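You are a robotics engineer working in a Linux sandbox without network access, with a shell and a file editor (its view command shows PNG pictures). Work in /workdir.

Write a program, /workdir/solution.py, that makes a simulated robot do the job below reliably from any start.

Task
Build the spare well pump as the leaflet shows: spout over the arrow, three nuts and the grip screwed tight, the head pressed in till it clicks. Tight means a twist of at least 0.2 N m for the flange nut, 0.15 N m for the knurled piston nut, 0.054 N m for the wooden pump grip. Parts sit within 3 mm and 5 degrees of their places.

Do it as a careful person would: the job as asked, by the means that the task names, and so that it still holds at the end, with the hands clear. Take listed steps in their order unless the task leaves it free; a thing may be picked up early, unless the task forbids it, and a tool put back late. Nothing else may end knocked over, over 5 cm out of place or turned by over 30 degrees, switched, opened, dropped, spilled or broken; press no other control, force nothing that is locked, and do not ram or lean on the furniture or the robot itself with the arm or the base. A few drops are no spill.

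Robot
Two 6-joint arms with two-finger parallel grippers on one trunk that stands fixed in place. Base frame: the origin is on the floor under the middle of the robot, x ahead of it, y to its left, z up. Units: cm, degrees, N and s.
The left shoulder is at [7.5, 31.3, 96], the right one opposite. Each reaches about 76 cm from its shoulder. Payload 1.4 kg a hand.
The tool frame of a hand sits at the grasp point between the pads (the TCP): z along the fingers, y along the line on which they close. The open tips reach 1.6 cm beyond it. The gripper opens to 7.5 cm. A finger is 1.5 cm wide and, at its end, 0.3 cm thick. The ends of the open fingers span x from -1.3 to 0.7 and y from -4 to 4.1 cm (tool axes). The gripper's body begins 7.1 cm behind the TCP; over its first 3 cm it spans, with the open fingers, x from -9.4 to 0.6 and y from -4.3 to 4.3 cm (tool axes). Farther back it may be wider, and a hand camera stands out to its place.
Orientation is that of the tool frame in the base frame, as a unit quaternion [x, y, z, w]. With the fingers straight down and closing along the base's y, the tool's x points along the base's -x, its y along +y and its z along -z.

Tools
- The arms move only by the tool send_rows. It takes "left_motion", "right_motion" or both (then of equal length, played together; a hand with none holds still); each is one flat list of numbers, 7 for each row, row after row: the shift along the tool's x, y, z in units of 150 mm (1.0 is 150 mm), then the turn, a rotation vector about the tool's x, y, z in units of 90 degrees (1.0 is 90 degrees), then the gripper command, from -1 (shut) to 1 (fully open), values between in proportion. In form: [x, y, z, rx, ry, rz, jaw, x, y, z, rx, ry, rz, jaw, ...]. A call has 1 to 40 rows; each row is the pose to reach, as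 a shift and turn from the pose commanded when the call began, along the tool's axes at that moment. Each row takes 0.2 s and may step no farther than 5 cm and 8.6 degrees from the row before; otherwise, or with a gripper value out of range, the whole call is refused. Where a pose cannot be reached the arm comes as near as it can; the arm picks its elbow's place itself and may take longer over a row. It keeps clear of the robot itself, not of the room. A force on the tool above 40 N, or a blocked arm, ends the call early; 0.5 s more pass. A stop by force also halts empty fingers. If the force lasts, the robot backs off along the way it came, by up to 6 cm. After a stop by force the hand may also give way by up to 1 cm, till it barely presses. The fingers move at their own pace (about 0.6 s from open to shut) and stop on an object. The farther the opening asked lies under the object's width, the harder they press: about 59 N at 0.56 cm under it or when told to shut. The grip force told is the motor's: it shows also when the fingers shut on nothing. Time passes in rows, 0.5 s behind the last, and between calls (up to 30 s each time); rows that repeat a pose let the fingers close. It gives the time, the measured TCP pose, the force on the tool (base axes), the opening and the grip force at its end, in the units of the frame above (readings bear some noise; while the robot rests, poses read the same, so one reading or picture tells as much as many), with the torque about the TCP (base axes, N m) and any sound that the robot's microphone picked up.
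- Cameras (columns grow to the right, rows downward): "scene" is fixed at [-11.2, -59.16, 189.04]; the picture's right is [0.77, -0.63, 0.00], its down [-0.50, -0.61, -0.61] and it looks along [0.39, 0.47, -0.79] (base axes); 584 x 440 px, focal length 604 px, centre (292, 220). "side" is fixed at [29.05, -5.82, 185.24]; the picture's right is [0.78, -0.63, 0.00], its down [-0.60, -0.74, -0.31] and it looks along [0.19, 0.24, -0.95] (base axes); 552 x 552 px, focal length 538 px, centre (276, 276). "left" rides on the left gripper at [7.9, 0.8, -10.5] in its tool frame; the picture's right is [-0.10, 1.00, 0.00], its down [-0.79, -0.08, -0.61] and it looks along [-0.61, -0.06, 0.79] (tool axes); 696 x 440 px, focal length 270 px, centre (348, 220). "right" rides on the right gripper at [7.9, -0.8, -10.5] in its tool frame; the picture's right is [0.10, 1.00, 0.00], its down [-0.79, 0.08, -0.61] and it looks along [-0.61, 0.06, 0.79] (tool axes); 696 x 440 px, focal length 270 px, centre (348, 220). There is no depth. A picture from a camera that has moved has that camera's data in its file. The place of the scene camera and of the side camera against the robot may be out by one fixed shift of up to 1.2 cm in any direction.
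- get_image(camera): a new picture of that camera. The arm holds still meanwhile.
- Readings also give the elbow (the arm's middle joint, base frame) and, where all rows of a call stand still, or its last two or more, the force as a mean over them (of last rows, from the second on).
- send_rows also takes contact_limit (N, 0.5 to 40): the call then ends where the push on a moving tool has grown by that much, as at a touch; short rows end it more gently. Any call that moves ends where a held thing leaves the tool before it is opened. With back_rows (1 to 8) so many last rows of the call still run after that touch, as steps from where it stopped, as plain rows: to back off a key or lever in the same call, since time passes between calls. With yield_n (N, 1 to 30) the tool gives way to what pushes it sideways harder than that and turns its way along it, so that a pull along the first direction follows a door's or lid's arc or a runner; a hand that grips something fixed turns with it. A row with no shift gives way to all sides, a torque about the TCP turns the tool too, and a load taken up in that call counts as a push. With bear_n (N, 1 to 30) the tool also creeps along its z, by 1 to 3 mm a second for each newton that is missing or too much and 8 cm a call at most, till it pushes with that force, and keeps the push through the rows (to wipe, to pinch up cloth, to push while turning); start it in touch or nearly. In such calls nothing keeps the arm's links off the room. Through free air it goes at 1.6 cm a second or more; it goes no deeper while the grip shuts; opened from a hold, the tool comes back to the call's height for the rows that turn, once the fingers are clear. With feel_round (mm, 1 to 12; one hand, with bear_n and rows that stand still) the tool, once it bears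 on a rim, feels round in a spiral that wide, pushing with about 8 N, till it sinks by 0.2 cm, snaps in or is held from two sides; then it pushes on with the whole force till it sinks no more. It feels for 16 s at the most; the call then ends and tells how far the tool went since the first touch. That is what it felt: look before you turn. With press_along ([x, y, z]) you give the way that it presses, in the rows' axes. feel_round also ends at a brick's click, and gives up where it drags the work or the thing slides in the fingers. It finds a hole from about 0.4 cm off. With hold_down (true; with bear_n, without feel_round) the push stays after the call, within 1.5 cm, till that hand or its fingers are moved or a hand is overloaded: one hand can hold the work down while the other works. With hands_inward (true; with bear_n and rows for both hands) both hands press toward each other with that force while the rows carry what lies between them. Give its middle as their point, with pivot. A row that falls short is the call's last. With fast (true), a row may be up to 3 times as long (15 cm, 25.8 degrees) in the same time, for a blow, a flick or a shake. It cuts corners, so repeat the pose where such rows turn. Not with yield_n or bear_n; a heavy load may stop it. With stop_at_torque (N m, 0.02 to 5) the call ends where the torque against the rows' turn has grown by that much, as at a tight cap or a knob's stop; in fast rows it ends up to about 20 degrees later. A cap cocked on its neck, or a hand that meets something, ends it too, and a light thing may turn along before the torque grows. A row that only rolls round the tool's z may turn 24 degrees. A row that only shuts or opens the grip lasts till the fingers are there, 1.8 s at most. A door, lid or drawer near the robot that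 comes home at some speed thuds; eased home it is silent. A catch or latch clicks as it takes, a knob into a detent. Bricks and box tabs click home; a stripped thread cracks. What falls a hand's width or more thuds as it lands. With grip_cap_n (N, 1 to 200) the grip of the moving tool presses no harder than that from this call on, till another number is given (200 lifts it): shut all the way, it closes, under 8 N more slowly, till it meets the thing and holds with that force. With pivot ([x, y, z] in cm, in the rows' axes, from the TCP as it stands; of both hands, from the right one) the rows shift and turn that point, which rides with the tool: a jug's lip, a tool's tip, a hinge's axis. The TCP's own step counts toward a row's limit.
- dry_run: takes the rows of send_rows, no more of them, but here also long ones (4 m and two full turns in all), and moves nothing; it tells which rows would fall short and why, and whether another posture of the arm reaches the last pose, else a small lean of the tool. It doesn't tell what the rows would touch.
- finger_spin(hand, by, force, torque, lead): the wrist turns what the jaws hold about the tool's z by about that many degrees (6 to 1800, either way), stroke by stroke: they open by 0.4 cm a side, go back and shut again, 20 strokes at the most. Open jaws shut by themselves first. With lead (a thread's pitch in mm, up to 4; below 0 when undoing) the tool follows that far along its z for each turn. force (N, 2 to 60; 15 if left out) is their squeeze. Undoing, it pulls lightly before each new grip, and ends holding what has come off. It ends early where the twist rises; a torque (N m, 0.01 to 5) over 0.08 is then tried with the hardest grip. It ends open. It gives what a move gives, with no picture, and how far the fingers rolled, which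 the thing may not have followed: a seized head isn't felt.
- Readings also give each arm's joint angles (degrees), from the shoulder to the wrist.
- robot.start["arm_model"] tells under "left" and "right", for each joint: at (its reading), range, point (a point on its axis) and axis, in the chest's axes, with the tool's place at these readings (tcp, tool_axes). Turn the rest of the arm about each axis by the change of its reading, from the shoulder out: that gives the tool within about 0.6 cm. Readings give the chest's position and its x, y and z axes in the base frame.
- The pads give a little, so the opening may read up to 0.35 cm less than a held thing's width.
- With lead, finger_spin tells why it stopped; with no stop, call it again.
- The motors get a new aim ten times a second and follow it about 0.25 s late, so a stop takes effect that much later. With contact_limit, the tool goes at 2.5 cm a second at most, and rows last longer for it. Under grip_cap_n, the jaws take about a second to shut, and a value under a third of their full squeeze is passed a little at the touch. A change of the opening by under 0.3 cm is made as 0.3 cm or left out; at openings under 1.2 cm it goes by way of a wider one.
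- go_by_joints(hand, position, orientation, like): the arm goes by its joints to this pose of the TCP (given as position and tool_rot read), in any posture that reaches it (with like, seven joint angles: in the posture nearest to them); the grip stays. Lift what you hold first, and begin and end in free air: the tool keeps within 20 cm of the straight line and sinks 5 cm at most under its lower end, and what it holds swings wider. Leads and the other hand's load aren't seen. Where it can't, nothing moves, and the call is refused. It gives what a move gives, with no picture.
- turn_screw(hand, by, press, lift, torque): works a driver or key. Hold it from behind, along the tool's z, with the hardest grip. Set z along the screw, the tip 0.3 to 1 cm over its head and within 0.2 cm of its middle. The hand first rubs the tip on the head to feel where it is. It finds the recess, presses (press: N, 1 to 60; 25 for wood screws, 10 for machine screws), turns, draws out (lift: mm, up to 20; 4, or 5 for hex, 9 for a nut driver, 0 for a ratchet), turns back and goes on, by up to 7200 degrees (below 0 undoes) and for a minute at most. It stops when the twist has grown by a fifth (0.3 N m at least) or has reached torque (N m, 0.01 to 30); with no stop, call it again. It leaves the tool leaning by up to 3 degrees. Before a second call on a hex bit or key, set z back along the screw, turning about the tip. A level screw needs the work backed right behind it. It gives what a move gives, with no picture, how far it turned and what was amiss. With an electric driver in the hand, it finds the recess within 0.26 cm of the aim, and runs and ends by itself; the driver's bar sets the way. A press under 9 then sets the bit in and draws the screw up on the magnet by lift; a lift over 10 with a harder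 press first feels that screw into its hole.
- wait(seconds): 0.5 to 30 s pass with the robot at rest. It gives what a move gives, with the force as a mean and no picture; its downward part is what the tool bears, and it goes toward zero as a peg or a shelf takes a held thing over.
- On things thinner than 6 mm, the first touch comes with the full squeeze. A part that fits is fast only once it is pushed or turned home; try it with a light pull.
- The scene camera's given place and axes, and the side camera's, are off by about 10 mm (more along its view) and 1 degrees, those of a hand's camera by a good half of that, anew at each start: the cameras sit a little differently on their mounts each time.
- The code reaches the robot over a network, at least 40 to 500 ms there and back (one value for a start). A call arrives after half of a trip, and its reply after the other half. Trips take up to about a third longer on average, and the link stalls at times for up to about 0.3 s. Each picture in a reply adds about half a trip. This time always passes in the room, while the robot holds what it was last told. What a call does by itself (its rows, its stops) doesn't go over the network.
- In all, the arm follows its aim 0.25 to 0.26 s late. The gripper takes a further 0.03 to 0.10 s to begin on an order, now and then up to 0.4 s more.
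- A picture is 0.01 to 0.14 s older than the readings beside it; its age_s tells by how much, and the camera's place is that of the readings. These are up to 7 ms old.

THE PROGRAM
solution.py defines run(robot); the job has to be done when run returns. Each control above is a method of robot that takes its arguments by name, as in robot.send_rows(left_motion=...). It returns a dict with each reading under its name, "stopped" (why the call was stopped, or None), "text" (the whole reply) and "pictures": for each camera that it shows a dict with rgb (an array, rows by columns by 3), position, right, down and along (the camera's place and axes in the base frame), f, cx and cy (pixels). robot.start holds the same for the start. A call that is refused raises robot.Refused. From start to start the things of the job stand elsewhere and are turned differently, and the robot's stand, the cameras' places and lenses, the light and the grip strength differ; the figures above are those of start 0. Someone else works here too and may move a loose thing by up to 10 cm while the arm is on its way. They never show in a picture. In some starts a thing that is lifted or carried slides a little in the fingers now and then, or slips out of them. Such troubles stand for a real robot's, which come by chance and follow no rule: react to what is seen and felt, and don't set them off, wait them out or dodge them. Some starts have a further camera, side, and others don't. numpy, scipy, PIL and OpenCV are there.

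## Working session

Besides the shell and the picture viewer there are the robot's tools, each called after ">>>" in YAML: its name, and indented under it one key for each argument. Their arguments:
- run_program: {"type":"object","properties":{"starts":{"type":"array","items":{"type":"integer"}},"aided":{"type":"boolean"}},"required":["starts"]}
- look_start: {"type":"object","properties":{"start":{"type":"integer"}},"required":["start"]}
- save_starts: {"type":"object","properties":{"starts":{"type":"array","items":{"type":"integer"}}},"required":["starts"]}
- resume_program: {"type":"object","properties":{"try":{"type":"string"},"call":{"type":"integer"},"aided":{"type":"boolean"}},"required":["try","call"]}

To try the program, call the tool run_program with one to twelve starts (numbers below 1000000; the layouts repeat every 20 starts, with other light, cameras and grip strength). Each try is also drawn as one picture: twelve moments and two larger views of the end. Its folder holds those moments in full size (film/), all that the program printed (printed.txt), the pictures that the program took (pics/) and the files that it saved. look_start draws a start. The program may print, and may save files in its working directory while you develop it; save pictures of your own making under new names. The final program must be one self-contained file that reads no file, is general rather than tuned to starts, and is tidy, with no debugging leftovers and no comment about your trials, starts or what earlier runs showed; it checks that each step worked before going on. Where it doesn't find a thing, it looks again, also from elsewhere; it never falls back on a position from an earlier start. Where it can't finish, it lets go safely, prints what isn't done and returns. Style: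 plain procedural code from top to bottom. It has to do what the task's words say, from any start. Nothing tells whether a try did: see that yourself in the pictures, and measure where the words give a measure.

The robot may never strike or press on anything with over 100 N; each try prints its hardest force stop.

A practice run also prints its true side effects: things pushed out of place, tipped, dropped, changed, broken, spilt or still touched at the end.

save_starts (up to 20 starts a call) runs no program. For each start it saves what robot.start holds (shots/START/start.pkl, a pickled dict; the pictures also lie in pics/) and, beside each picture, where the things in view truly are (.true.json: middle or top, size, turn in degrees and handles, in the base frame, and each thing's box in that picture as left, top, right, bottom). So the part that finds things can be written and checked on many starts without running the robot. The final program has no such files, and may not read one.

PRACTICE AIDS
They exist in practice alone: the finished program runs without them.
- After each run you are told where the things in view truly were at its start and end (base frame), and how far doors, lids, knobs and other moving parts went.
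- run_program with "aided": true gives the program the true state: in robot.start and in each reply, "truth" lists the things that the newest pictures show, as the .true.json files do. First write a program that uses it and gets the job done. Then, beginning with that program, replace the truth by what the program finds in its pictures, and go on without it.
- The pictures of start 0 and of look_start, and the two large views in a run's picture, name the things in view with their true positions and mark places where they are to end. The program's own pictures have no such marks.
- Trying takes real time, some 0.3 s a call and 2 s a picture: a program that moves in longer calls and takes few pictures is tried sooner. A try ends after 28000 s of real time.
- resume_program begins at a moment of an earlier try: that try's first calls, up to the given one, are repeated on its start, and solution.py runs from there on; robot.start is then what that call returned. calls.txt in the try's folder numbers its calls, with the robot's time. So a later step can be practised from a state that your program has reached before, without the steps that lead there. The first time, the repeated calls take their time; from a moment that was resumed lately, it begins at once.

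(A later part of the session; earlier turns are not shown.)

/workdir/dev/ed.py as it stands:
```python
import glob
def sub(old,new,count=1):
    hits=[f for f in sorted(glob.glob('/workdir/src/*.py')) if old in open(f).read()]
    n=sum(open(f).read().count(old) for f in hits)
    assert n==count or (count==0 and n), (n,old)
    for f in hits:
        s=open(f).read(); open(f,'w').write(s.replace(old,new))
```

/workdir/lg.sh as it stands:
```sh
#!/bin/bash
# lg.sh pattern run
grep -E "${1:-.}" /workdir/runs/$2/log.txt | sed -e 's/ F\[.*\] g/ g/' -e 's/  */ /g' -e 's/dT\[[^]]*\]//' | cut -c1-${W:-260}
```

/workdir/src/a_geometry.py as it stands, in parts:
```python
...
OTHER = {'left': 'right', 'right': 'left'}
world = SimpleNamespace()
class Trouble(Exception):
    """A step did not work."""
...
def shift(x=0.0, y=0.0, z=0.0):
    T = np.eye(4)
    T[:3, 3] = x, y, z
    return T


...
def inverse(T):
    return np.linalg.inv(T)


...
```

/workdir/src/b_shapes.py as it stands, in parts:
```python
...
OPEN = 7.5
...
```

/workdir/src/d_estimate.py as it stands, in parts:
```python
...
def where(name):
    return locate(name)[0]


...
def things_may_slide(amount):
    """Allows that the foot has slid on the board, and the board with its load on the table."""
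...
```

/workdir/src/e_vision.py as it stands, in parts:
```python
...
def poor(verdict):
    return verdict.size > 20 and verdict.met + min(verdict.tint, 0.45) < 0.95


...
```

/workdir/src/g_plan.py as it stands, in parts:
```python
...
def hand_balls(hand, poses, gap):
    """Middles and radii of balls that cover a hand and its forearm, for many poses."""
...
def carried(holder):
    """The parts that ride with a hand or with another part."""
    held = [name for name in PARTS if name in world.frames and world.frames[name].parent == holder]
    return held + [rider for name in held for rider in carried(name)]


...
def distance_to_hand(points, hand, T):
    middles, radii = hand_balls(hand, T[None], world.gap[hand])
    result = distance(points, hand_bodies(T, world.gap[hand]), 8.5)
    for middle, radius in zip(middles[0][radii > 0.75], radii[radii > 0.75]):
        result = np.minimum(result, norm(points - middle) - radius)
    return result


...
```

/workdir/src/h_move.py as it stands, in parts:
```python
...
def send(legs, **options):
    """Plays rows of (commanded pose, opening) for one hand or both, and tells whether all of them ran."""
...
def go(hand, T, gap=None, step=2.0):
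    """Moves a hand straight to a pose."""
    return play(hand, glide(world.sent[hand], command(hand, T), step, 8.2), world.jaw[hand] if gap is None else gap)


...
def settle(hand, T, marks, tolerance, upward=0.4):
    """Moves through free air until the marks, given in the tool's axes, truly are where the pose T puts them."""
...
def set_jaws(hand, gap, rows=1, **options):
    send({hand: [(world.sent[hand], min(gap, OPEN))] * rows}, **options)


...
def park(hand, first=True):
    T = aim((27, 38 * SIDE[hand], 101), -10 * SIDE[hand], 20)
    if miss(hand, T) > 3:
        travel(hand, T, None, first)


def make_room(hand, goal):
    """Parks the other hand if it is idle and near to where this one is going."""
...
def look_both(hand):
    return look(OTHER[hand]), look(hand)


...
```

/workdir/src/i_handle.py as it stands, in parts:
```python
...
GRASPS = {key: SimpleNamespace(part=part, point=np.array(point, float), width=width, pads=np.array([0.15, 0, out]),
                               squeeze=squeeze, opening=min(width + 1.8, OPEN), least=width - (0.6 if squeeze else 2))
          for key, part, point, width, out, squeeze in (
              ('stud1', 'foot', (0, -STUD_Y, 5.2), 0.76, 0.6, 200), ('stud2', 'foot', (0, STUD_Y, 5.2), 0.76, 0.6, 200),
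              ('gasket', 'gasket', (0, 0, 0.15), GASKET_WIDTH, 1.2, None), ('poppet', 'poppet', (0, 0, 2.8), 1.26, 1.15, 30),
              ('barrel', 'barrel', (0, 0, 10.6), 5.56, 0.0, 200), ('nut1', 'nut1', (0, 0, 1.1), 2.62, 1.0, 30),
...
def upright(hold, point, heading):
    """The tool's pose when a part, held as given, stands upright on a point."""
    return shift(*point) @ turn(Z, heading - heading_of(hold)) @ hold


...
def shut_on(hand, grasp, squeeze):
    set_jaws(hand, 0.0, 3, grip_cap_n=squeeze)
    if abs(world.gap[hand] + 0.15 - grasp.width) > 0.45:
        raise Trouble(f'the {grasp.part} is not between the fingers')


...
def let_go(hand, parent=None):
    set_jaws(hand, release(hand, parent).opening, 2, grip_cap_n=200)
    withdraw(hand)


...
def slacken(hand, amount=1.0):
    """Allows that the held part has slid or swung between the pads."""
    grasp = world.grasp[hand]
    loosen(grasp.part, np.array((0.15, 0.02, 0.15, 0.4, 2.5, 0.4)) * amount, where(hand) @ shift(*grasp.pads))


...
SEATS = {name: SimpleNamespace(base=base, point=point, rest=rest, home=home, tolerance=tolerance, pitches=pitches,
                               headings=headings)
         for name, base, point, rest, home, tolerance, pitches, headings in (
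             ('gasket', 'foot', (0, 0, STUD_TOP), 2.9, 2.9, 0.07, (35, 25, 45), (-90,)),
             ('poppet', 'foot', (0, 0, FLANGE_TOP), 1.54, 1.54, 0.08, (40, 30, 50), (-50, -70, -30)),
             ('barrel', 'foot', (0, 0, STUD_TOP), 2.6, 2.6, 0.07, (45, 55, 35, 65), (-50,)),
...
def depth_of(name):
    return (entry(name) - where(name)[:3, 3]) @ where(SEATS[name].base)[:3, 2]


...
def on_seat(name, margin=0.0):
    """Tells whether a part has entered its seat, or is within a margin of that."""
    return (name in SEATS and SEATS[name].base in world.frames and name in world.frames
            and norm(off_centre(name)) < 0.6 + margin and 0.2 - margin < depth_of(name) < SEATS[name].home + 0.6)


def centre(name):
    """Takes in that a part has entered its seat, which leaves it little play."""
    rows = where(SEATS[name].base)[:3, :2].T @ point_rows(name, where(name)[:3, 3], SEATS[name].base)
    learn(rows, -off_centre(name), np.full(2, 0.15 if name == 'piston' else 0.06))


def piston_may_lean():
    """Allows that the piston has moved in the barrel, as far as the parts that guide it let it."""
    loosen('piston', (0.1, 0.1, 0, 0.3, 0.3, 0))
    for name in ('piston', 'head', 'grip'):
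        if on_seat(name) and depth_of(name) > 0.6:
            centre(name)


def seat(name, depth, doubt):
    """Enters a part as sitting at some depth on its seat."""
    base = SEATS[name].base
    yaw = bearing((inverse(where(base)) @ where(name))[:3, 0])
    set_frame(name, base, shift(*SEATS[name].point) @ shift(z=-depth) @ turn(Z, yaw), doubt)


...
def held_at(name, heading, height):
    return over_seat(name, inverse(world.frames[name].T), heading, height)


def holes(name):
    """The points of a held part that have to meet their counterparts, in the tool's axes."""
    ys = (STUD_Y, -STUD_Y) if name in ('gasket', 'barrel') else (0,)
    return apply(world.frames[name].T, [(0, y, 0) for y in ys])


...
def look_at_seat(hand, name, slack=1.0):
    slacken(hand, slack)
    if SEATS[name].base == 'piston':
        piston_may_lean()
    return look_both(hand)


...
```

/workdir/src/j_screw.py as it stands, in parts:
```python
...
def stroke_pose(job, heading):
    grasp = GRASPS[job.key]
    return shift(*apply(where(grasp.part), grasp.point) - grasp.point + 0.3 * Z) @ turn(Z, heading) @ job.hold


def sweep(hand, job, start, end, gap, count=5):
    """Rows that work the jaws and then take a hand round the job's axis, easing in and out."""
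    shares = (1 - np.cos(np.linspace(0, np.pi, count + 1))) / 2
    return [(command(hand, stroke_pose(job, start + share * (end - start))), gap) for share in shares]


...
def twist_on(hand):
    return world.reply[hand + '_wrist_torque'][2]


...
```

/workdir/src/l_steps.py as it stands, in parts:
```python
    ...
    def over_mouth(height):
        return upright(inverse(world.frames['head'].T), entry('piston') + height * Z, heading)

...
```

```bash
cd /workdir/dev; cat > /tmp/e2.py <<'EOF'
import sys; sys.path.insert(0,'/workdir/dev')
from ed import sub
sub('''    T = upright(hold, entry(name) + height * Z, heading)
    if name in ('gasket', 'barrel'):''','''    T = upright(hold, entry(name) + (LEAD, 0, height), heading)
    if name in ('gasket', 'barrel'):''')
sub('''

def entry(name):''','''
# A part is aimed a little short of its seat, since on the rim it slides away from the robot.
LEAD = -0.03


def entry(name):''')
# ---- tighten
sub('''def twist_on(hand):
    return world.reply[hand + '_wrist_torque'][2]


def tighten(hand, job, twist):
    """Slow strokes with the hardest grip, whose pads slip before a thread suffers, until three have met this twist."""
    end, felt = max(job.last, job.first - 55), []
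    while sum(value > twist for value in felt) < 3:
        if len(felt) == 20:
            raise Trouble(f'the {job.key} does not get tight')
        go(hand, stroke_pose(job, job.first), job.gap)
        shut_on(hand, GRASPS[job.key], 200)
        rows = sweep(hand, job, job.first, end, 0.0, 10)
        send({hand: rows + rows[-1:] * 3})
        loaded = twist_on(hand)
        set_jaws(hand, job.gap, 4)
        felt.append(loaded - twist_on(hand))
        go(hand, stroke_pose(job, end))
        send({hand: sweep(hand, job, end, job.first, job.gap)}, fast=True)
        things_may_slide(1.5)
''','''def twist_on(hand, name):
    """The twist, in N m, with which a part resists a hand that turns it clockwise."""
    lever = (where(hand) - where(name))[:3, 3] / 100
    return world.reply[hand + '_wrist_torque'][2] + np.cross(lever, world.reply[hand + '_force'])[2]


def hard_stroke(hand, job, enough):
    """One slow stroke with the hardest grip, cut short at enough twist; gives the highest twist that it met."""
    go(hand, stroke_pose(job, job.first), job.gap)
    shut_on(hand, GRASPS[job.key], 200)
    headings, felt = np.linspace(job.first, max(job.last, job.first - 60), 6), []
    for start, end in zip(headings, headings[1:]):
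        rows = sweep(hand, job, start, end, 0.0, 2)[1:]
        send({hand: rows + rows[-1:] * 3})
        felt.append(twist_on(hand, job.key))
        if felt[-1] > enough:
            break
    set_jaws(hand, job.gap, 4)
    friction = twist_on(hand, job.key)
    go(hand, stroke_pose(job, end))
    send({hand: sweep(hand, job, end, job.first, job.gap)}, fast=True)
    return max(felt) - friction


def tighten(hand, job, twist):
    """Makes hard strokes until two of them have met this twist."""
    felt = []
    while sum(value > twist for value in felt) < 2:
        if len(felt) == 20:
            raise Trouble(f'the {job.key} does not get tight')
        felt.append(hard_stroke(hand, job, twist + 0.12))
        things_may_slide(1.5)
''')
sub("tighten(hand, job, 0.23)","tighten(hand, job, 0.28)")
sub("tighten('right', job, 0.17)","tighten('right', job, 0.2)")
sub("14.1, 14.81, 0.06","14.1, 14.9, 0.06")
sub("depths = np.arange(SEATS[name].home - 1.6, SEATS[name].home + 0.3, 0.05)",
    "depths = np.arange(SEATS[name].rest - (0.05 if name == 'knurl' else 0.7), SEATS[name].home + 0.3, 0.05)")
# ---- thread_on
sub('''        slacken(hand)
        piston_may_lean()
        look_both(hand)
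        if depth_of(name) < 5:
            raise Trouble(f'the {name} does not slide down the rod')
        go(hand, upright(inverse(world.frames[name].T), entry('piston') - 0.3 * Z, heading), step=0.2)
        let_go(hand, 'piston')
    seat(name, SEATS[name].rest, (0.05, 0.05, 0.1, 1, 1, 0.1))
    world.covered.add(name)
    piston_may_lean()
    look_both('left')
''','''        look_at_seat(hand, name)
        if not on_seat(name):
            raise Trouble(f'the {name} is not on the rod')
        if depth_of(name) > 5:
            go(hand, upright(inverse(world.frames[name].T), entry('piston') - 0.3 * Z, heading), step=0.2)
        else:
            go(hand, where(hand), step=0.4)
        let_go(hand, 'piston')
        piston_may_lean()
        if depth_of(name) < 6 and all(shows(name, view) for view in look_both(hand)):
            raise Trouble(f'the {name} does not slide down the rod')
    seat(name, SEATS[name].rest, (0.05, 0.05, 0.1, 1, 1, 0.1))
    world.covered.add(name)
    world.misses[name] = 0
    look_both('left')
''')
sub('''def expect(name, *views):
    if not any(name in view.report and view.report[name].size > 20 and not poor(view.report[name]) for view in views):
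''','''def shows(name, view):
    return name in view.report and view.report[name].size > 20 and not poor(view.report[name])


def expect(name, *views):
    if not any(shows(name, view) for view in views):
''')
sub('''            elif on_seat(name, 1.5) and world.frames[name].parent is None:
''','''            elif on_seat(name, 1.5) and (world.frames[name].parent is None or name in lost):
''')
sub('''    settle(hand, shift(z=height + depth_of('piston')) @ where(hand), [world.grasp[hand].pads], 0.25, 1.0)
    slacken(hand)
''','''    settle(hand, shift(z=height + depth_of('piston')) @ where(hand), [world.grasp[hand].pads], 0.25, 1.0)
    slacken(hand)
    if height < 0:
        centre('piston')
''')
sub('''        for _ in range(2):
            slacken(hand)
            piston_may_lean()
            look_both(hand)
            settle(hand, over_mouth(0.3), holes('head'), 0.06)
''','''        for _ in range(2):
            look_at_seat(hand, 'head')
            settle(hand, over_mouth(0.3), holes('head'), 0.06)
''')
# ---- make_room
sub('''def make_room(hand, goal):
    """Parks the other hand if it is idle and near to where this one is going."""
    other = OTHER[hand]
    middles, radii = hand_balls(hand, np.array([goal, goal @ shift(z=-4)]), OPEN)
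    free = distance_to_hand(middles.reshape(-1, 3), other, where(other)).reshape(2, -1) - radii
    if free.min() < 3.9 and not carried(other):
        park(other)
''','''def make_room(hand):
    if not carried(OTHER[hand]):
        park(OTHER[hand])
''')
sub("make_room(hand, where(grasp.part) @ hold)","make_room(hand)")
sub("    make_room(hand, held_at(name, heading, 2))\n","")
EOF
python /tmp/e2.py; grep -n "make_room\|twist_on" ../src/*.py; cd /workdir; W=200 ./lg.sh "." 051_start9 | sed -n '/>>>> screw the grip/,$p' | head -150
```

```text
../src/h_move.py:111:def make_room(hand):
../src/i_handle.py:77:    make_room(hand)
../src/i_handle.py:204:    make_room(hand, T @ hold)
../src/j_screw.py:100:def twist_on(hand, name):
../src/j_screw.py:114:        felt.append(twist_on(hand, job.key))
../src/j_screw.py:118:    friction = twist_on(hand, job.key)
../src/l_steps.py:153:        twists_felt.append(twist_on(hand))
>>>> screw the grip on
>> reach right grip (37.29 -29.43 76.23 h-89.8 p39.5 r-0.2)
#691 t992 r n1 (48.56 -0.20 94.26 h38.5 p45.1 r0.2) lag[ 0.01 -0.04 -0.1 ] [-0.1 0.2 0.2] g4.02/0.3 
#692 t995 r n16 (37.26 -26.96 79.36 h-90.1 p39.5 r-0.3) lag[-0.05 -0.06 0.07] [-0.1 0.1 -0.1] g4.02/0.0 
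#693 look r  boar:621/100 grip:217/100 righ:229/94 |
>> expect grip 217/1.00/0.64
#694 t997 r n2 (37.16 -28.32 77.51 h-90.3 p39.4 r0.1) lag[-0.1 0.01 0.11] [ 0.1 -0.3 -0.1] g4.02/0.0 
#695 look r  boar:615/99 grip:216/99 righ:229/97 |
#696 t998 r n1 (37.21 -29.35 76.25 h-90.4 p39.5 r-0.2) lag[-0.06 -0.05 0.02] [ 0. 0. -0.2] g4.02/0.1 
#697 t1000 r n3 (37.23 -29.35 76.26 h-90.3 p39.4 r-0.3) lag[-0.04 -0.04 0.03] [ 0.1 0.1 -0.1] g2.07/50.1 {'grip_cap_n': 200} 
#698 t1000 r n2 (37.27 -29.45 79.73 h-90.5 p39.4 r-0.2) lag[ 0.03 -0.11 -0.03] [ 0. -0.2 -0.2] g2.07/50.5 
#699 look r  boar:565/100 grip:239/95 righ:110/88 | grip d[ 0. -0.06 0.1 ] off[-15.12 -32.21 -19.02] tilt0.8
>> expect grip 239/0.95/0.74
#700 t1006 r n17 (52.20 2.60 100.56 h45.0 p38.3 r0.3) lag[-0.13 -0.11 -0.14] [-0.3 0.2 -0. ] g2.07/50.2 
>> watch left
#701 t1007 l n3 (44.35 9.36 106.54 h-40.4 p49.9 r-0.2) lag[ 0.06 -0.15 -0.02] [-0.2 0.2 -0.3] g7.49/0.1 
#702 look l  boar:355/100 head:346/98 grip:252/92 pist:117/94 left:283/90 | grip d[-0.06 -0.17 -0.06] off[-0.27 -0.38 1.76] tilt2.1
#703 look r  boar:375/100 head:505/97 grip:247/99 pist:154/94 righ:110/77 | grip d[ 0. -0. 0.] off[-0.26 -0.36 1.77] tilt1.9
>> expect grip 252/0.92/0.35 247/0.99/0.64
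>> enter right grip
#704 t1009 r n1 (52.42 2.76 98.87 h44.9 p39.6 r0.8) lag[-0.03 -0.06 -0.26] [-0.3 0.3 -0.1] g2.07/50.0 
#705 t1010 r n1 (52.43 2.79 99.03 h44.9 p39.6 r0.8) lag[-0.03 -0.06 -0.21] [-0.4 0.4 -0.1] g2.07/50.3 
#706 t1011 r n1 (52.43 2.78 99.04 h44.9 p39.7 r0.7) lag[-0.03 -0.07 -0.24] [-0.5 0.4 -0.2] g2.07/49.6 
#707 t1011 r n1 (52.42 2.79 99.05 h44.9 p39.7 r0.7) lag[-0.04 -0.07 -0.26] [-0.6 0.4 -0.2] g2.07/49.5 
#708 t1012 r n1 (52.43 2.80 99.17 h44.9 p39.8 r0.7) lag[-0.04 -0.08 -0.17] [-0.6 0.4 -0.3] g2.07/49.9 
#709 look l  boar:356/100 head:348/97 grip:251/91 pist:105/96 left:291/89 | grip d[ 0.01 0.01 -0.02] off[-0.01 -0.02 0.37] tilt0.4
#710 look r  boar:354/100 head:546/98 barr:73/81 grip:249/94 pist:155/83 righ:110/100 | grip d[-0.03 0.03 0.02] off[-0.04 0.03 0.39] tilt0.6
#711 t1015 r n7 (52.35 2.66 98.24 h45.1 p40.3 r1.2) lag[-0.12 -0.2 -0.07] [-0.3 0. -0.1] g2.07/49.6 
#712 look l  boar:355/100 head:345/96 grip:249/91 pist:76/91 left:289/91 | grip d[0.05 0.01 0.04] off[-0.02 -0.12 -0.5 ] tilt0.6
#713 look r  boar:343/100 head:525/96 barr:114/89 grip:251/96 pist:109/95 righ:110/72 | grip d[-0. 0.01 0. ] off[-0.03 -0.1 -0.5 ] tilt0.8
#714 t1017 r n5 (52.45 2.72 97.72 h45.1 p39.8 r1.2) lag[-0.01 -0.12 0.03] [-0.7 -0.1 -0. ] g2.07/49.9 
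#715 look l  boar:356/100 head:346/97 grip:251/93 pist:69/100 left:296/90 | grip d[-0.01 -0.04 0.04] off[ 0.05 -0.08 -1.01] tilt0.5
#716 look r  boar:347/100 head:535/97 barr:144/90 grip:242/94 pist:100/95 righ:110/95 | grip d[-0. 0. -0.01] off[ 0. -0.04 -1.02] tilt0.2
>> begin_strokes left neck -85 -5 p92
#717 t1021 l n6 (46.72 7.07 97.33 h-39.5 p91.9 r0.1) lag[ 0.09 -0.08 0.14] [ 0.1 -0.1 0.3] g2.18/0.0 
#718 t1022 l n2 (49.65 5.34 92.96 h-44.6 p91.7 r-0.3) lag[-0.01 -0.09 0.07] [0.1 0.4 0.4] g2.18/0.1 
#719 look l  head:360/96 barr:655/77 grip:256/92 pist:80/95 left:186/96 | grip d[-0.01 0.02 0. ] off[-0.02 -0.03 -1.01] tilt0.3
>> expect piston 80/0.95/0.95
#720 t1023 l n2 (51.82 3.20 93.08 h-44.7 p92.0 r-0.2) lag[ 0.04 -0.11 0.08] [-0.1 0.2 0.3] g2.18/0.0 
#721 t1025 l n6 (52.42 3.47 92.99 h-84.7 p92.0 r-0.2) lag[ 0.06 -0.12 -0. ] [-0. 0.2 0.3] g2.18/0.0 {'fast': True} 
#722 t1034 l n36 (52.43 3.46 93.12 h-84.9 p92.0 r0.1) lag[ 0.08 -0.11 0.11] [-0. -0.1 0.1] g2.18/0.0 {'fast': True} 
#723 t1043 l n36 (52.42 3.48 93.00 h-84.8 p91.9 r-0.1) lag[ 0.07 -0.1 -0.01] [0.1 0.1 0.2] g2.18/0.1 {'fast': True} 
#724 t1052 l n36 (52.41 3.46 93.05 h-84.7 p92.0 r-0.2) lag[ 0.06 -0.11 0.04] [0. 0.2 0.3] g2.15/0.0 {'fast': True} 
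#725 t1061 l n36 (52.44 3.48 93.05 h-84.8 p91.9 r0.0) lag[ 0.09 -0.09 0.04] [0.1 0. 0.2] g2.15/0.1 {'fast': True} 
#726 t1070 l n36 (52.37 3.40 93.08 h-84.9 p92.0 r-0.2) lag[ 0.02 -0.16 0.07] [-0. 0.2 0.1] g2.18/0.0 {'fast': True} 
#727 t1079 l n36 (52.38 3.52 93.05 h-84.7 p92.1 r-0.1) lag[ 0.03 -0.05 0.03] [-0.1 0.1 0.3] g2.22/0.1 {'fast': True} 
#728 t1089 l n36 (52.41 3.44 93.05 h-84.7 p92.4 r-0.1) lag[ 0.07 -0.13 0.03] [-0.3 0.1 0.3] g2.18/0.2 {'fast': True} 
#729 t1090 l n5 (51.87 3.19 92.80 h-45.0 p91.6 r-0.5) lag[ 0.08 -0.12 -0.19] [-0.1 0.7 0. ] g2.18/0.1 
#730 t1092 r n4 (52.66 2.53 97.52 h45.3 p40.1 r0.2) lag[-0.01 -0.02 -0.05] [-0.2 -0.2 -0.1] g2.07/49.9 
#731 t1094 r n8 (52.64 2.54 97.51 h33.9 p39.9 r0.1) lag[-0.04 -0.01 -0.05] [-0.4 -0. 0.5] g2.07/50.1 
#732 t1096 r n8 (52.65 2.44 97.52 h21.9 p40.1 r0.0) lag[-0.04 -0.1 -0.04] [-0.4 -0.1 0.6] g2.07/50.0 
#733 t1097 l n2 (51.86 3.17 92.89 h-45.1 p91.6 r-0.4) lag[ 0.07 -0.14 -0.1 ] [-0. 0.6 -0.1] g2.18/0.1 
#734 t1100 r n13 (52.67 2.53 97.52 h44.9 p40.0 r0.1) lag[ 0. -0.03 -0.04] [-0.4 -0.2 -0.5] g2.07/50.1 
#735 t1102 l n3 (51.85 3.20 92.83 h-45.1 p91.6 r-0.4) lag[ 0.06 -0.11 -0.16] [-0. 0.6 -0.1] g0.74/49.6 {'grip_cap_n': 200} 
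#736 t1104 r n8 (52.54 2.24 96.96 h45.3 p39.0 r0.1) lag[2.63 1.81 2.69] [ 5.3 -7.8 0.4] g2.07/50.1 
#737 t1106 r n7 (52.44 2.36 96.96 h33.8 p39.2 r-0.1) lag[2.68 1.84 2.74] [ 5.1 -8.2 0.4] g2.07/49.8 
#738 t1108 r n7 (52.45 2.33 96.97 h22.2 p39.0 r-0.3) lag[2.69 1.63 2.68] [ 4.5 -7.9 0.3] g2.07/50.1 
#739 t1109 l n2 (51.82 3.19 92.88 h-45.0 p91.7 r-0.3) lag[ 0.03 -0.12 -0.11] [-0. 0.4 -0. ] g2.15/0.0 
#740 t1113 r n17 (52.73 2.50 97.48 h45.0 p40.3 r0.1) lag[ 0.07 -0.05 -0.09] [-0.1 -0.3 -0.3] g2.07/50.2 
#741 t1114 l n2 (49.07 5.88 92.64 h-44.9 p91.5 r-0.8) lag[ 0.08 -0.14 -0.12] [-0.1 0.5 0.2] g2.15/0.2 
#742 t1115 r n3 (52.58 2.67 97.43 h45.2 p40.3 r0.2) lag[ 0.06 -0.11 0.17] [-0.7 -0.5 0. ] g2.07/49.7 
#743 look l  head:335/91 barr:642/73 grip:272/92 pist:68/100 left:176/96 | grip d[ 0.03 -0.08 -0.08] off[ 0.16 -0.16 -1.4 ] tilt1.1
>> begin_strokes left neck -85 -5 p92
#744 t1117 l n1 (49.73 5.39 93.04 h-45.0 p92.1 r-0.1) lag[ 0.07 -0.05 0.13] [-0.1 0.1 -0. ] g2.15/0.0 
#745 look l  head:357/96 barr:647/87 grip:287/91 pist:72/100 left:176/95 | grip d[ 0.01 -0.01 0.02] off[ 0.16 -0.14 -1.39] tilt1.0
>> expect piston 72/1.00/0.96
#746 t1118 l n2 (51.87 3.14 93.13 h-44.7 p92.0 r-0.3) lag[ 0.08 -0.13 0.12] [-0.2 0.2 0.3] g2.15/0.1 
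#747 t1119 l n1 (51.82 3.26 92.99 h-44.7 p91.9 r-0.4) lag[ 0.06 -0.09 0.03] [-0.3 0.5 0.5] g2.15/0.1 
#748 t1121 l n6 (52.34 3.41 92.98 h-85.1 p92.0 r-0.3) lag[ 0. -0.12 -0.02] [-0.1 0.3 0. ] g2.15/0.0 {'fast': True} 
#749 t1129 l n36 (52.42 3.50 93.04 h-84.8 p91.8 r-0.1) lag[ 0.06 -0.08 0.06] [0.1 0.1 0.2] g2.18/0.0 {'fast': True} 
#750 t1138 l n36 (52.45 3.44 92.97 h-84.6 p92.0 r-0.2) lag[ 0.1 -0.15 -0.02] [-0. 0.2 0.4] g2.15/0.1 {'fast': True} 
#751 t1147 l n36 (52.40 3.45 93.08 h-85.0 p92.0 r-0.2) lag[ 0.04 -0.13 0.1 ] [0. 0.3 0. ] g2.18/0.1 {'fast': True} 
#752 t1149 l n5 (51.88 3.22 92.95 h-44.9 p91.8 r-0.2) lag[ 0.11 -0.07 -0.03] [-0. 0.3 0.1] g2.18/0.1 
#753 t1150 r n4 (52.79 2.43 97.38 h45.3 p40.3 r-0.5) lag[ 0.02 -0.06 0.01] [-0.2 0.1 0.1] g2.07/49.9 
#754 t1153 r n8 (52.75 2.42 97.35 h33.7 p40.3 r-0.8) lag[-0.02 -0.08 -0.01] [-0.3 -0.1 0.5] g2.07/50.0 
#755 t1155 r n8 (52.69 2.34 97.36 h21.9 p40.4 r-0.8) lag[-0.1 -0.15 -0.01] [-0.3 -0.1 0.7] g2.07/49.6 
#756 t1156 l n2 (51.85 3.19 92.95 h-45.0 p91.7 r-0.3) lag[ 0.08 -0.1 -0.03] [0. 0.4 0.1] g2.18/0.0 
#757 t1159 r n13 (52.74 2.37 97.38 h44.8 p40.4 r-0.8) lag[-0. -0.14 0.02] [-0.3 -0.3 -0.4] g2.07/50.0 
#758 t1161 l n3 (51.82 3.21 92.80 h-45.0 p91.4 r-0.4) lag[ 0.05 -0.08 -0.18] [0.1 0.7 0.1] g0.74/49.8 {'grip_cap_n': 200} 
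#759 t1163 r n8 (52.55 2.16 96.86 h45.1 p39.6 r-0.8) lag[2.63 1.78 2.84] [ 5.5 -8.1 0.4] g2.07/49.6 
#760 t1165 r n7 (52.53 2.30 96.82 h34.9 p39.7 r-1.2) lag[2.73 1.82 2.83] [ 5.1 -8.5 1.6] g2.07/49.6 
#761 t1167 r n7 (52.55 2.30 96.84 h23.2 p39.5 r-1.4) lag[2.71 1.62 2.76] [ 4.4 -8.2 1.4] g2.07/49.8 
#762 t1168 l n2 (51.83 3.20 92.88 h-44.9 p91.7 r-0.4) lag[ 0.06 -0.09 -0.1 ] [-0. 0.5 0.2] g2.15/0.0 
#763 t1172 r n17 (52.88 2.51 97.37 h44.8 p40.4 r-0.6) lag[0.12 0.01 0.01] [-0.2 -0.1 -0.4] g2.07/50.2 
#764 t1173 l n2 (49.10 5.93 92.61 h-44.6 p91.4 r-0.3) lag[ 0.1 -0.08 -0.15] [0.2 0.2 0.3] g2.15/0.0 
#765 t1174 r n2 (52.59 2.46 97.36 h45.0 p41.6 r-0.6) lag[ 0.12 -0.3 0.05] [-0.8 -0.4 -0.1] g2.07/50.3 
#766 look l  head:333/91 barr:649/78 grip:265/93 pist:60/100 left:176/93 | grip d[ 0. -0.02 -0.03] off[ 0.2 -0.3 -1.49] tilt0.6
#767 t1176 r n2 (52.55 2.48 97.31 h45.0 p41.6 r-0.7) lag[ 0.06 -0.26 -0. ] [-0.8 -0.4 -0.1] g3.98/0.0 {'grip_cap_n': 200} 
#768 t1177 r n3 (50.59 0.64 100.22 h45.1 p41.5 r-0.4) lag[-0.06 -0. -0.09] [0.1 0.2 0. ] g3.98/0.0 
>> park right
#769 t1178 r n1 (48.68 -0.71 100.67 h45.1 p41.3 r-0.4) lag[-0. -0.03 -0.1 ] [-0.2 0.2 -0. ] g3.98/0.1 
#770 t1181 r n11 (27.09 -37.97 101.03 h9.9 p20.1 r-0.1) lag[0.08 0.01 0.03] [-0.2 -0.1 -0.1] g3.98/0.0 
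#771 t1182 l n2 (51.87 3.23 93.18 h-44.8 p92.3 r-0.2) lag[ 0.09 -0.08 0.16] [-0.4 -0. 0.1] g2.15/0.1 
#772 t1184 l n9 (52.21 3.44 93.07 h-70.4 p92.1 r0.1) lag[ 0.07 -0.09 0.04] [-0.1 -0.1 0.4] g2.15/0.0 
#773 t1186 l n3 (52.21 3.42 93.03 h-70.6 p91.9 r-0.1) lag[ 0.07 -0.1 0. ] [0.1 0.2 0.2] g1.56/27.9 {'grip_cap_n': 30} 
!!!! Trouble('the piston is not between the fingers') ['screw_on_grip', 'shut_on']
>> free_hands 
#774 t1187 l n2 (52.20 3.41 93.02 h-70.6 p91.8 r-0.2) lag[ 0.06 -0.11 0. ] [0.1 0.3 0.3] g2.96/0.1 {'grip_cap_n': 200} 
#775 t1188 l n2 (51.01 7.08 92.82 h-70.4 p91.7 r-0.2) lag[ 0.13 -0.11 -0.08] [0.1 0. 0.2] g2.96/0.0 
>> park right
>> park left
#776 t1191 l n12 (27.10 37.86 101.03 h-9.9 p19.7 r-0.1) lag[ 0.07 -0.16 0.01] [-0.1 0.4 0.2] g2.96/0.0 
#777 t1194 l n7 (30.03 10.01 106.08 h0.1 p18.0 r-0.0) lag[0.02 0.01 0.08] [-0. 0.1 0.1] g0.0/38.5 
#779 t1196 l n5 (34.01 14.91 100.04 h34.9 p9.8 r0.1) lag[-0. -0.09 0.05] [-0. 0.2 -0.1] g7.49/0.1 
#781 t1198 l n5 (37.96 27.98 100.03 h0.3 p14.8 r0.0) lag[-0.04 -0.02 0.04] [0. 0.2 0.3] g0.0/38.9 
#783 t1201 l n8 (36.15 21.88 101.04 h-64.7 p17.9 r-0.2) lag[ 0.14 -0.12 0.04] [-0. 0.3 0.3] g7.49/0.2 
>> park left
#785 t1204 l n7 (27.05 37.89 101.04 h-9.9 p19.8 r0.1) lag[ 0.04 -0.11 0.04] [0.1 0.2 0. ] g7.49/0.1 
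#786 t1206 r n7 (29.92 -10.00 106.06 h0.4 p18.3 r0.3) lag[-0.08 -0.01 0.05] [ 0.3 -0.3 0.4] g0.0/38.5 
#788 t1208 r n5 (33.89 -15.06 100.05 h-34.7 p10.1 r-0.3) lag[-0.12 -0.07 0.05] [-0.3 0.1 0.3] g7.49/0.1 
#790 t1211 r n5 (38.04 -28.08 99.94 h-0.4 p14.9 r-0.2) lag[ 0.02 -0.08 -0.06] [-0.2 0.2 -0.3] g0.0/35.5 
#792 t1214 r n8 (35.98 -22.10 101.03 h64.8 p17.8 r-0.1) lag[-0.03 -0.1 0.02] [-0.2 0. -0.2] g7.45/0.2 
>> park right
#794 t1216 r n7 (27.05 -37.92 101.11 h10.1 p20.2 r-0.3) lag[0.04 0.08 0.11] [-0.2 -0.2 0.1] g7.45/0.0 
>> search []
>> search []
 foot (52.41 2.73 73.19 tilt0.5@-18 yaw179.8) None 
 gasket (52.48 2.72 76.75 tilt0.6@-11 yaw0.0) foot 
 barrel (52.41 2.64 77.05 tilt0.0@-54 yaw179.3) foot 
 poppet (52.52 2.71 75.13 tilt1.0@-169 yaw-48.7) foot 
 nut1 (52.42 9.33 77.79 tilt0.7@13 yaw-85.2) foot 
 nut2 (52.43 -3.87 77.76 tilt0.3@68 yaw-45.6) foot 
 piston (52.41 2.62 79.29 tilt0.3@7 yaw127.0) barrel 
 seal (52.47 2.72 80.68 tilt1.7@-91 yaw-1.4) piston 
 knurl (52.38 2.72 80.81 tilt1.6@-29 yaw90.0) piston 
 head (52.42 2.65 88.85 tilt0.6@-26 yaw11.2) barrel 
 grip (52.57 2.57 94.32 tilt1.5@22 yaw132.6) barrel 
== survey3 call 794 t 1216 real 2022
>>>> screw the grip on
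>> reach right grip (52.60 2.56 97.33 h42.6 p48.6 r0.5)
#795 t1222 r n11 (48.16 -1.05 100.14 h36.2 p48.5 r0.2) lag[-0.07 -0.07 0.02] [ 0. 0.1 -0. ] g3.98/0.0 
#796 t1223 r n1 (50.39 0.45 99.97 h42.4 p48.8 r0.7) lag[-0.02 -0.06 -0.01] [ 0.2 -0.1 -0.2] g3.98/0.1 
#797 look r  boar:339/100 head:461/96 barr:123/95 grip:190/58 pist:77/94 righ:229/98 |
>> expect grip 190/0.58/0.39
#798 t1224 r n2 (51.65 1.73 98.36 h43.0 p48.6 r0.5) lag[-0.14 -0.04 0.03] [-0.1 0. 0.4] g3.98/0.0 
#799 look r  boar:317/100 head:530/82 barr:149/83 grip:238/89 righ:229/94 pist:87/47/t75! |
#800 t1226 r n1 (52.44 2.51 97.33 h42.8 p48.7 r0.4) lag[-0.17 -0.05 -0.01] [-0.1 -0.1 0.2] g3.98/0.1 
#801 t1226 r n1 (52.56 2.57 97.37 h42.8 p48.7 r0.4) lag[-0.12 -0.01 0.03] [-0.1 -0.3 0.2] g3.98/0.0 
#802 t1228 r n3 (52.62 2.56 97.40 h42.8 p48.7 r0.4) lag[-0.06 -0.02 0.07] [-0.1 -0.3 0.2] g2.07/50.1 {'grip_cap_n': 200} 
>> watch left
#803 t1231 l n9 (45.48 8.60 101.75 h-39.8 p64.7 r-0.3) lag[ 0.13 -0.02 -0.04] [-0. 0.4 0.3] g7.49/0.0 
#804 t1232 r n2 (52.41 2.57 97.46 h42.8 p49.4 r0.0) lag[-0.13 -0.06 -0.11] [-0.4 0.5 0. ] g2.07/50.3 
#805 look l  boar:120/100 head:307/83 grip:298/95 pist:83/89 left:212/92 | grip d[-0.01 0.01 -0.06] off[-0.09 0. -1.47] tilt0.7
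#806 look r  boar:316/100 head:580/84 barr:229/93 grip:274/91 pist:101/94 righ:104/77 | grip d[ 0.08 -0.07 0.02] off[ 0.03 -0.11 -1.45] tilt0.6
>> begin_strokes left neck -85 -25 p92
#807 t1234 l n4 (47.31 7.39 97.38 h-45.8 p91.7 r-0.3) lag[ 0.16 -0.08 0.17] [0. 0.5 0.5] g2.18/0.1 
#808 t1235 l n2 (50.21 5.77 92.90 h-54.8 p91.9 r-0.1) lag[ 0.02 -0.06 0. ] [-0. 0.2 0.2] g2.18/0.1 
#809 look l  head:353/93 barr:661/70 grip:271/93 pist:63/93 left:114/87 | grip d[ 0.01 0.01 -0. ] off[ 0.04 -0.1 -1.47] tilt0.6
>> expect piston 63/0.93/0.99
#810 t1236 l n2 (51.95 3.28 93.11 h-55.1 p92.1 r-0.1) lag[ 0.02 -0.1 0.1 ] [-0.2 0. -0.1] g2.18/0.0 
```

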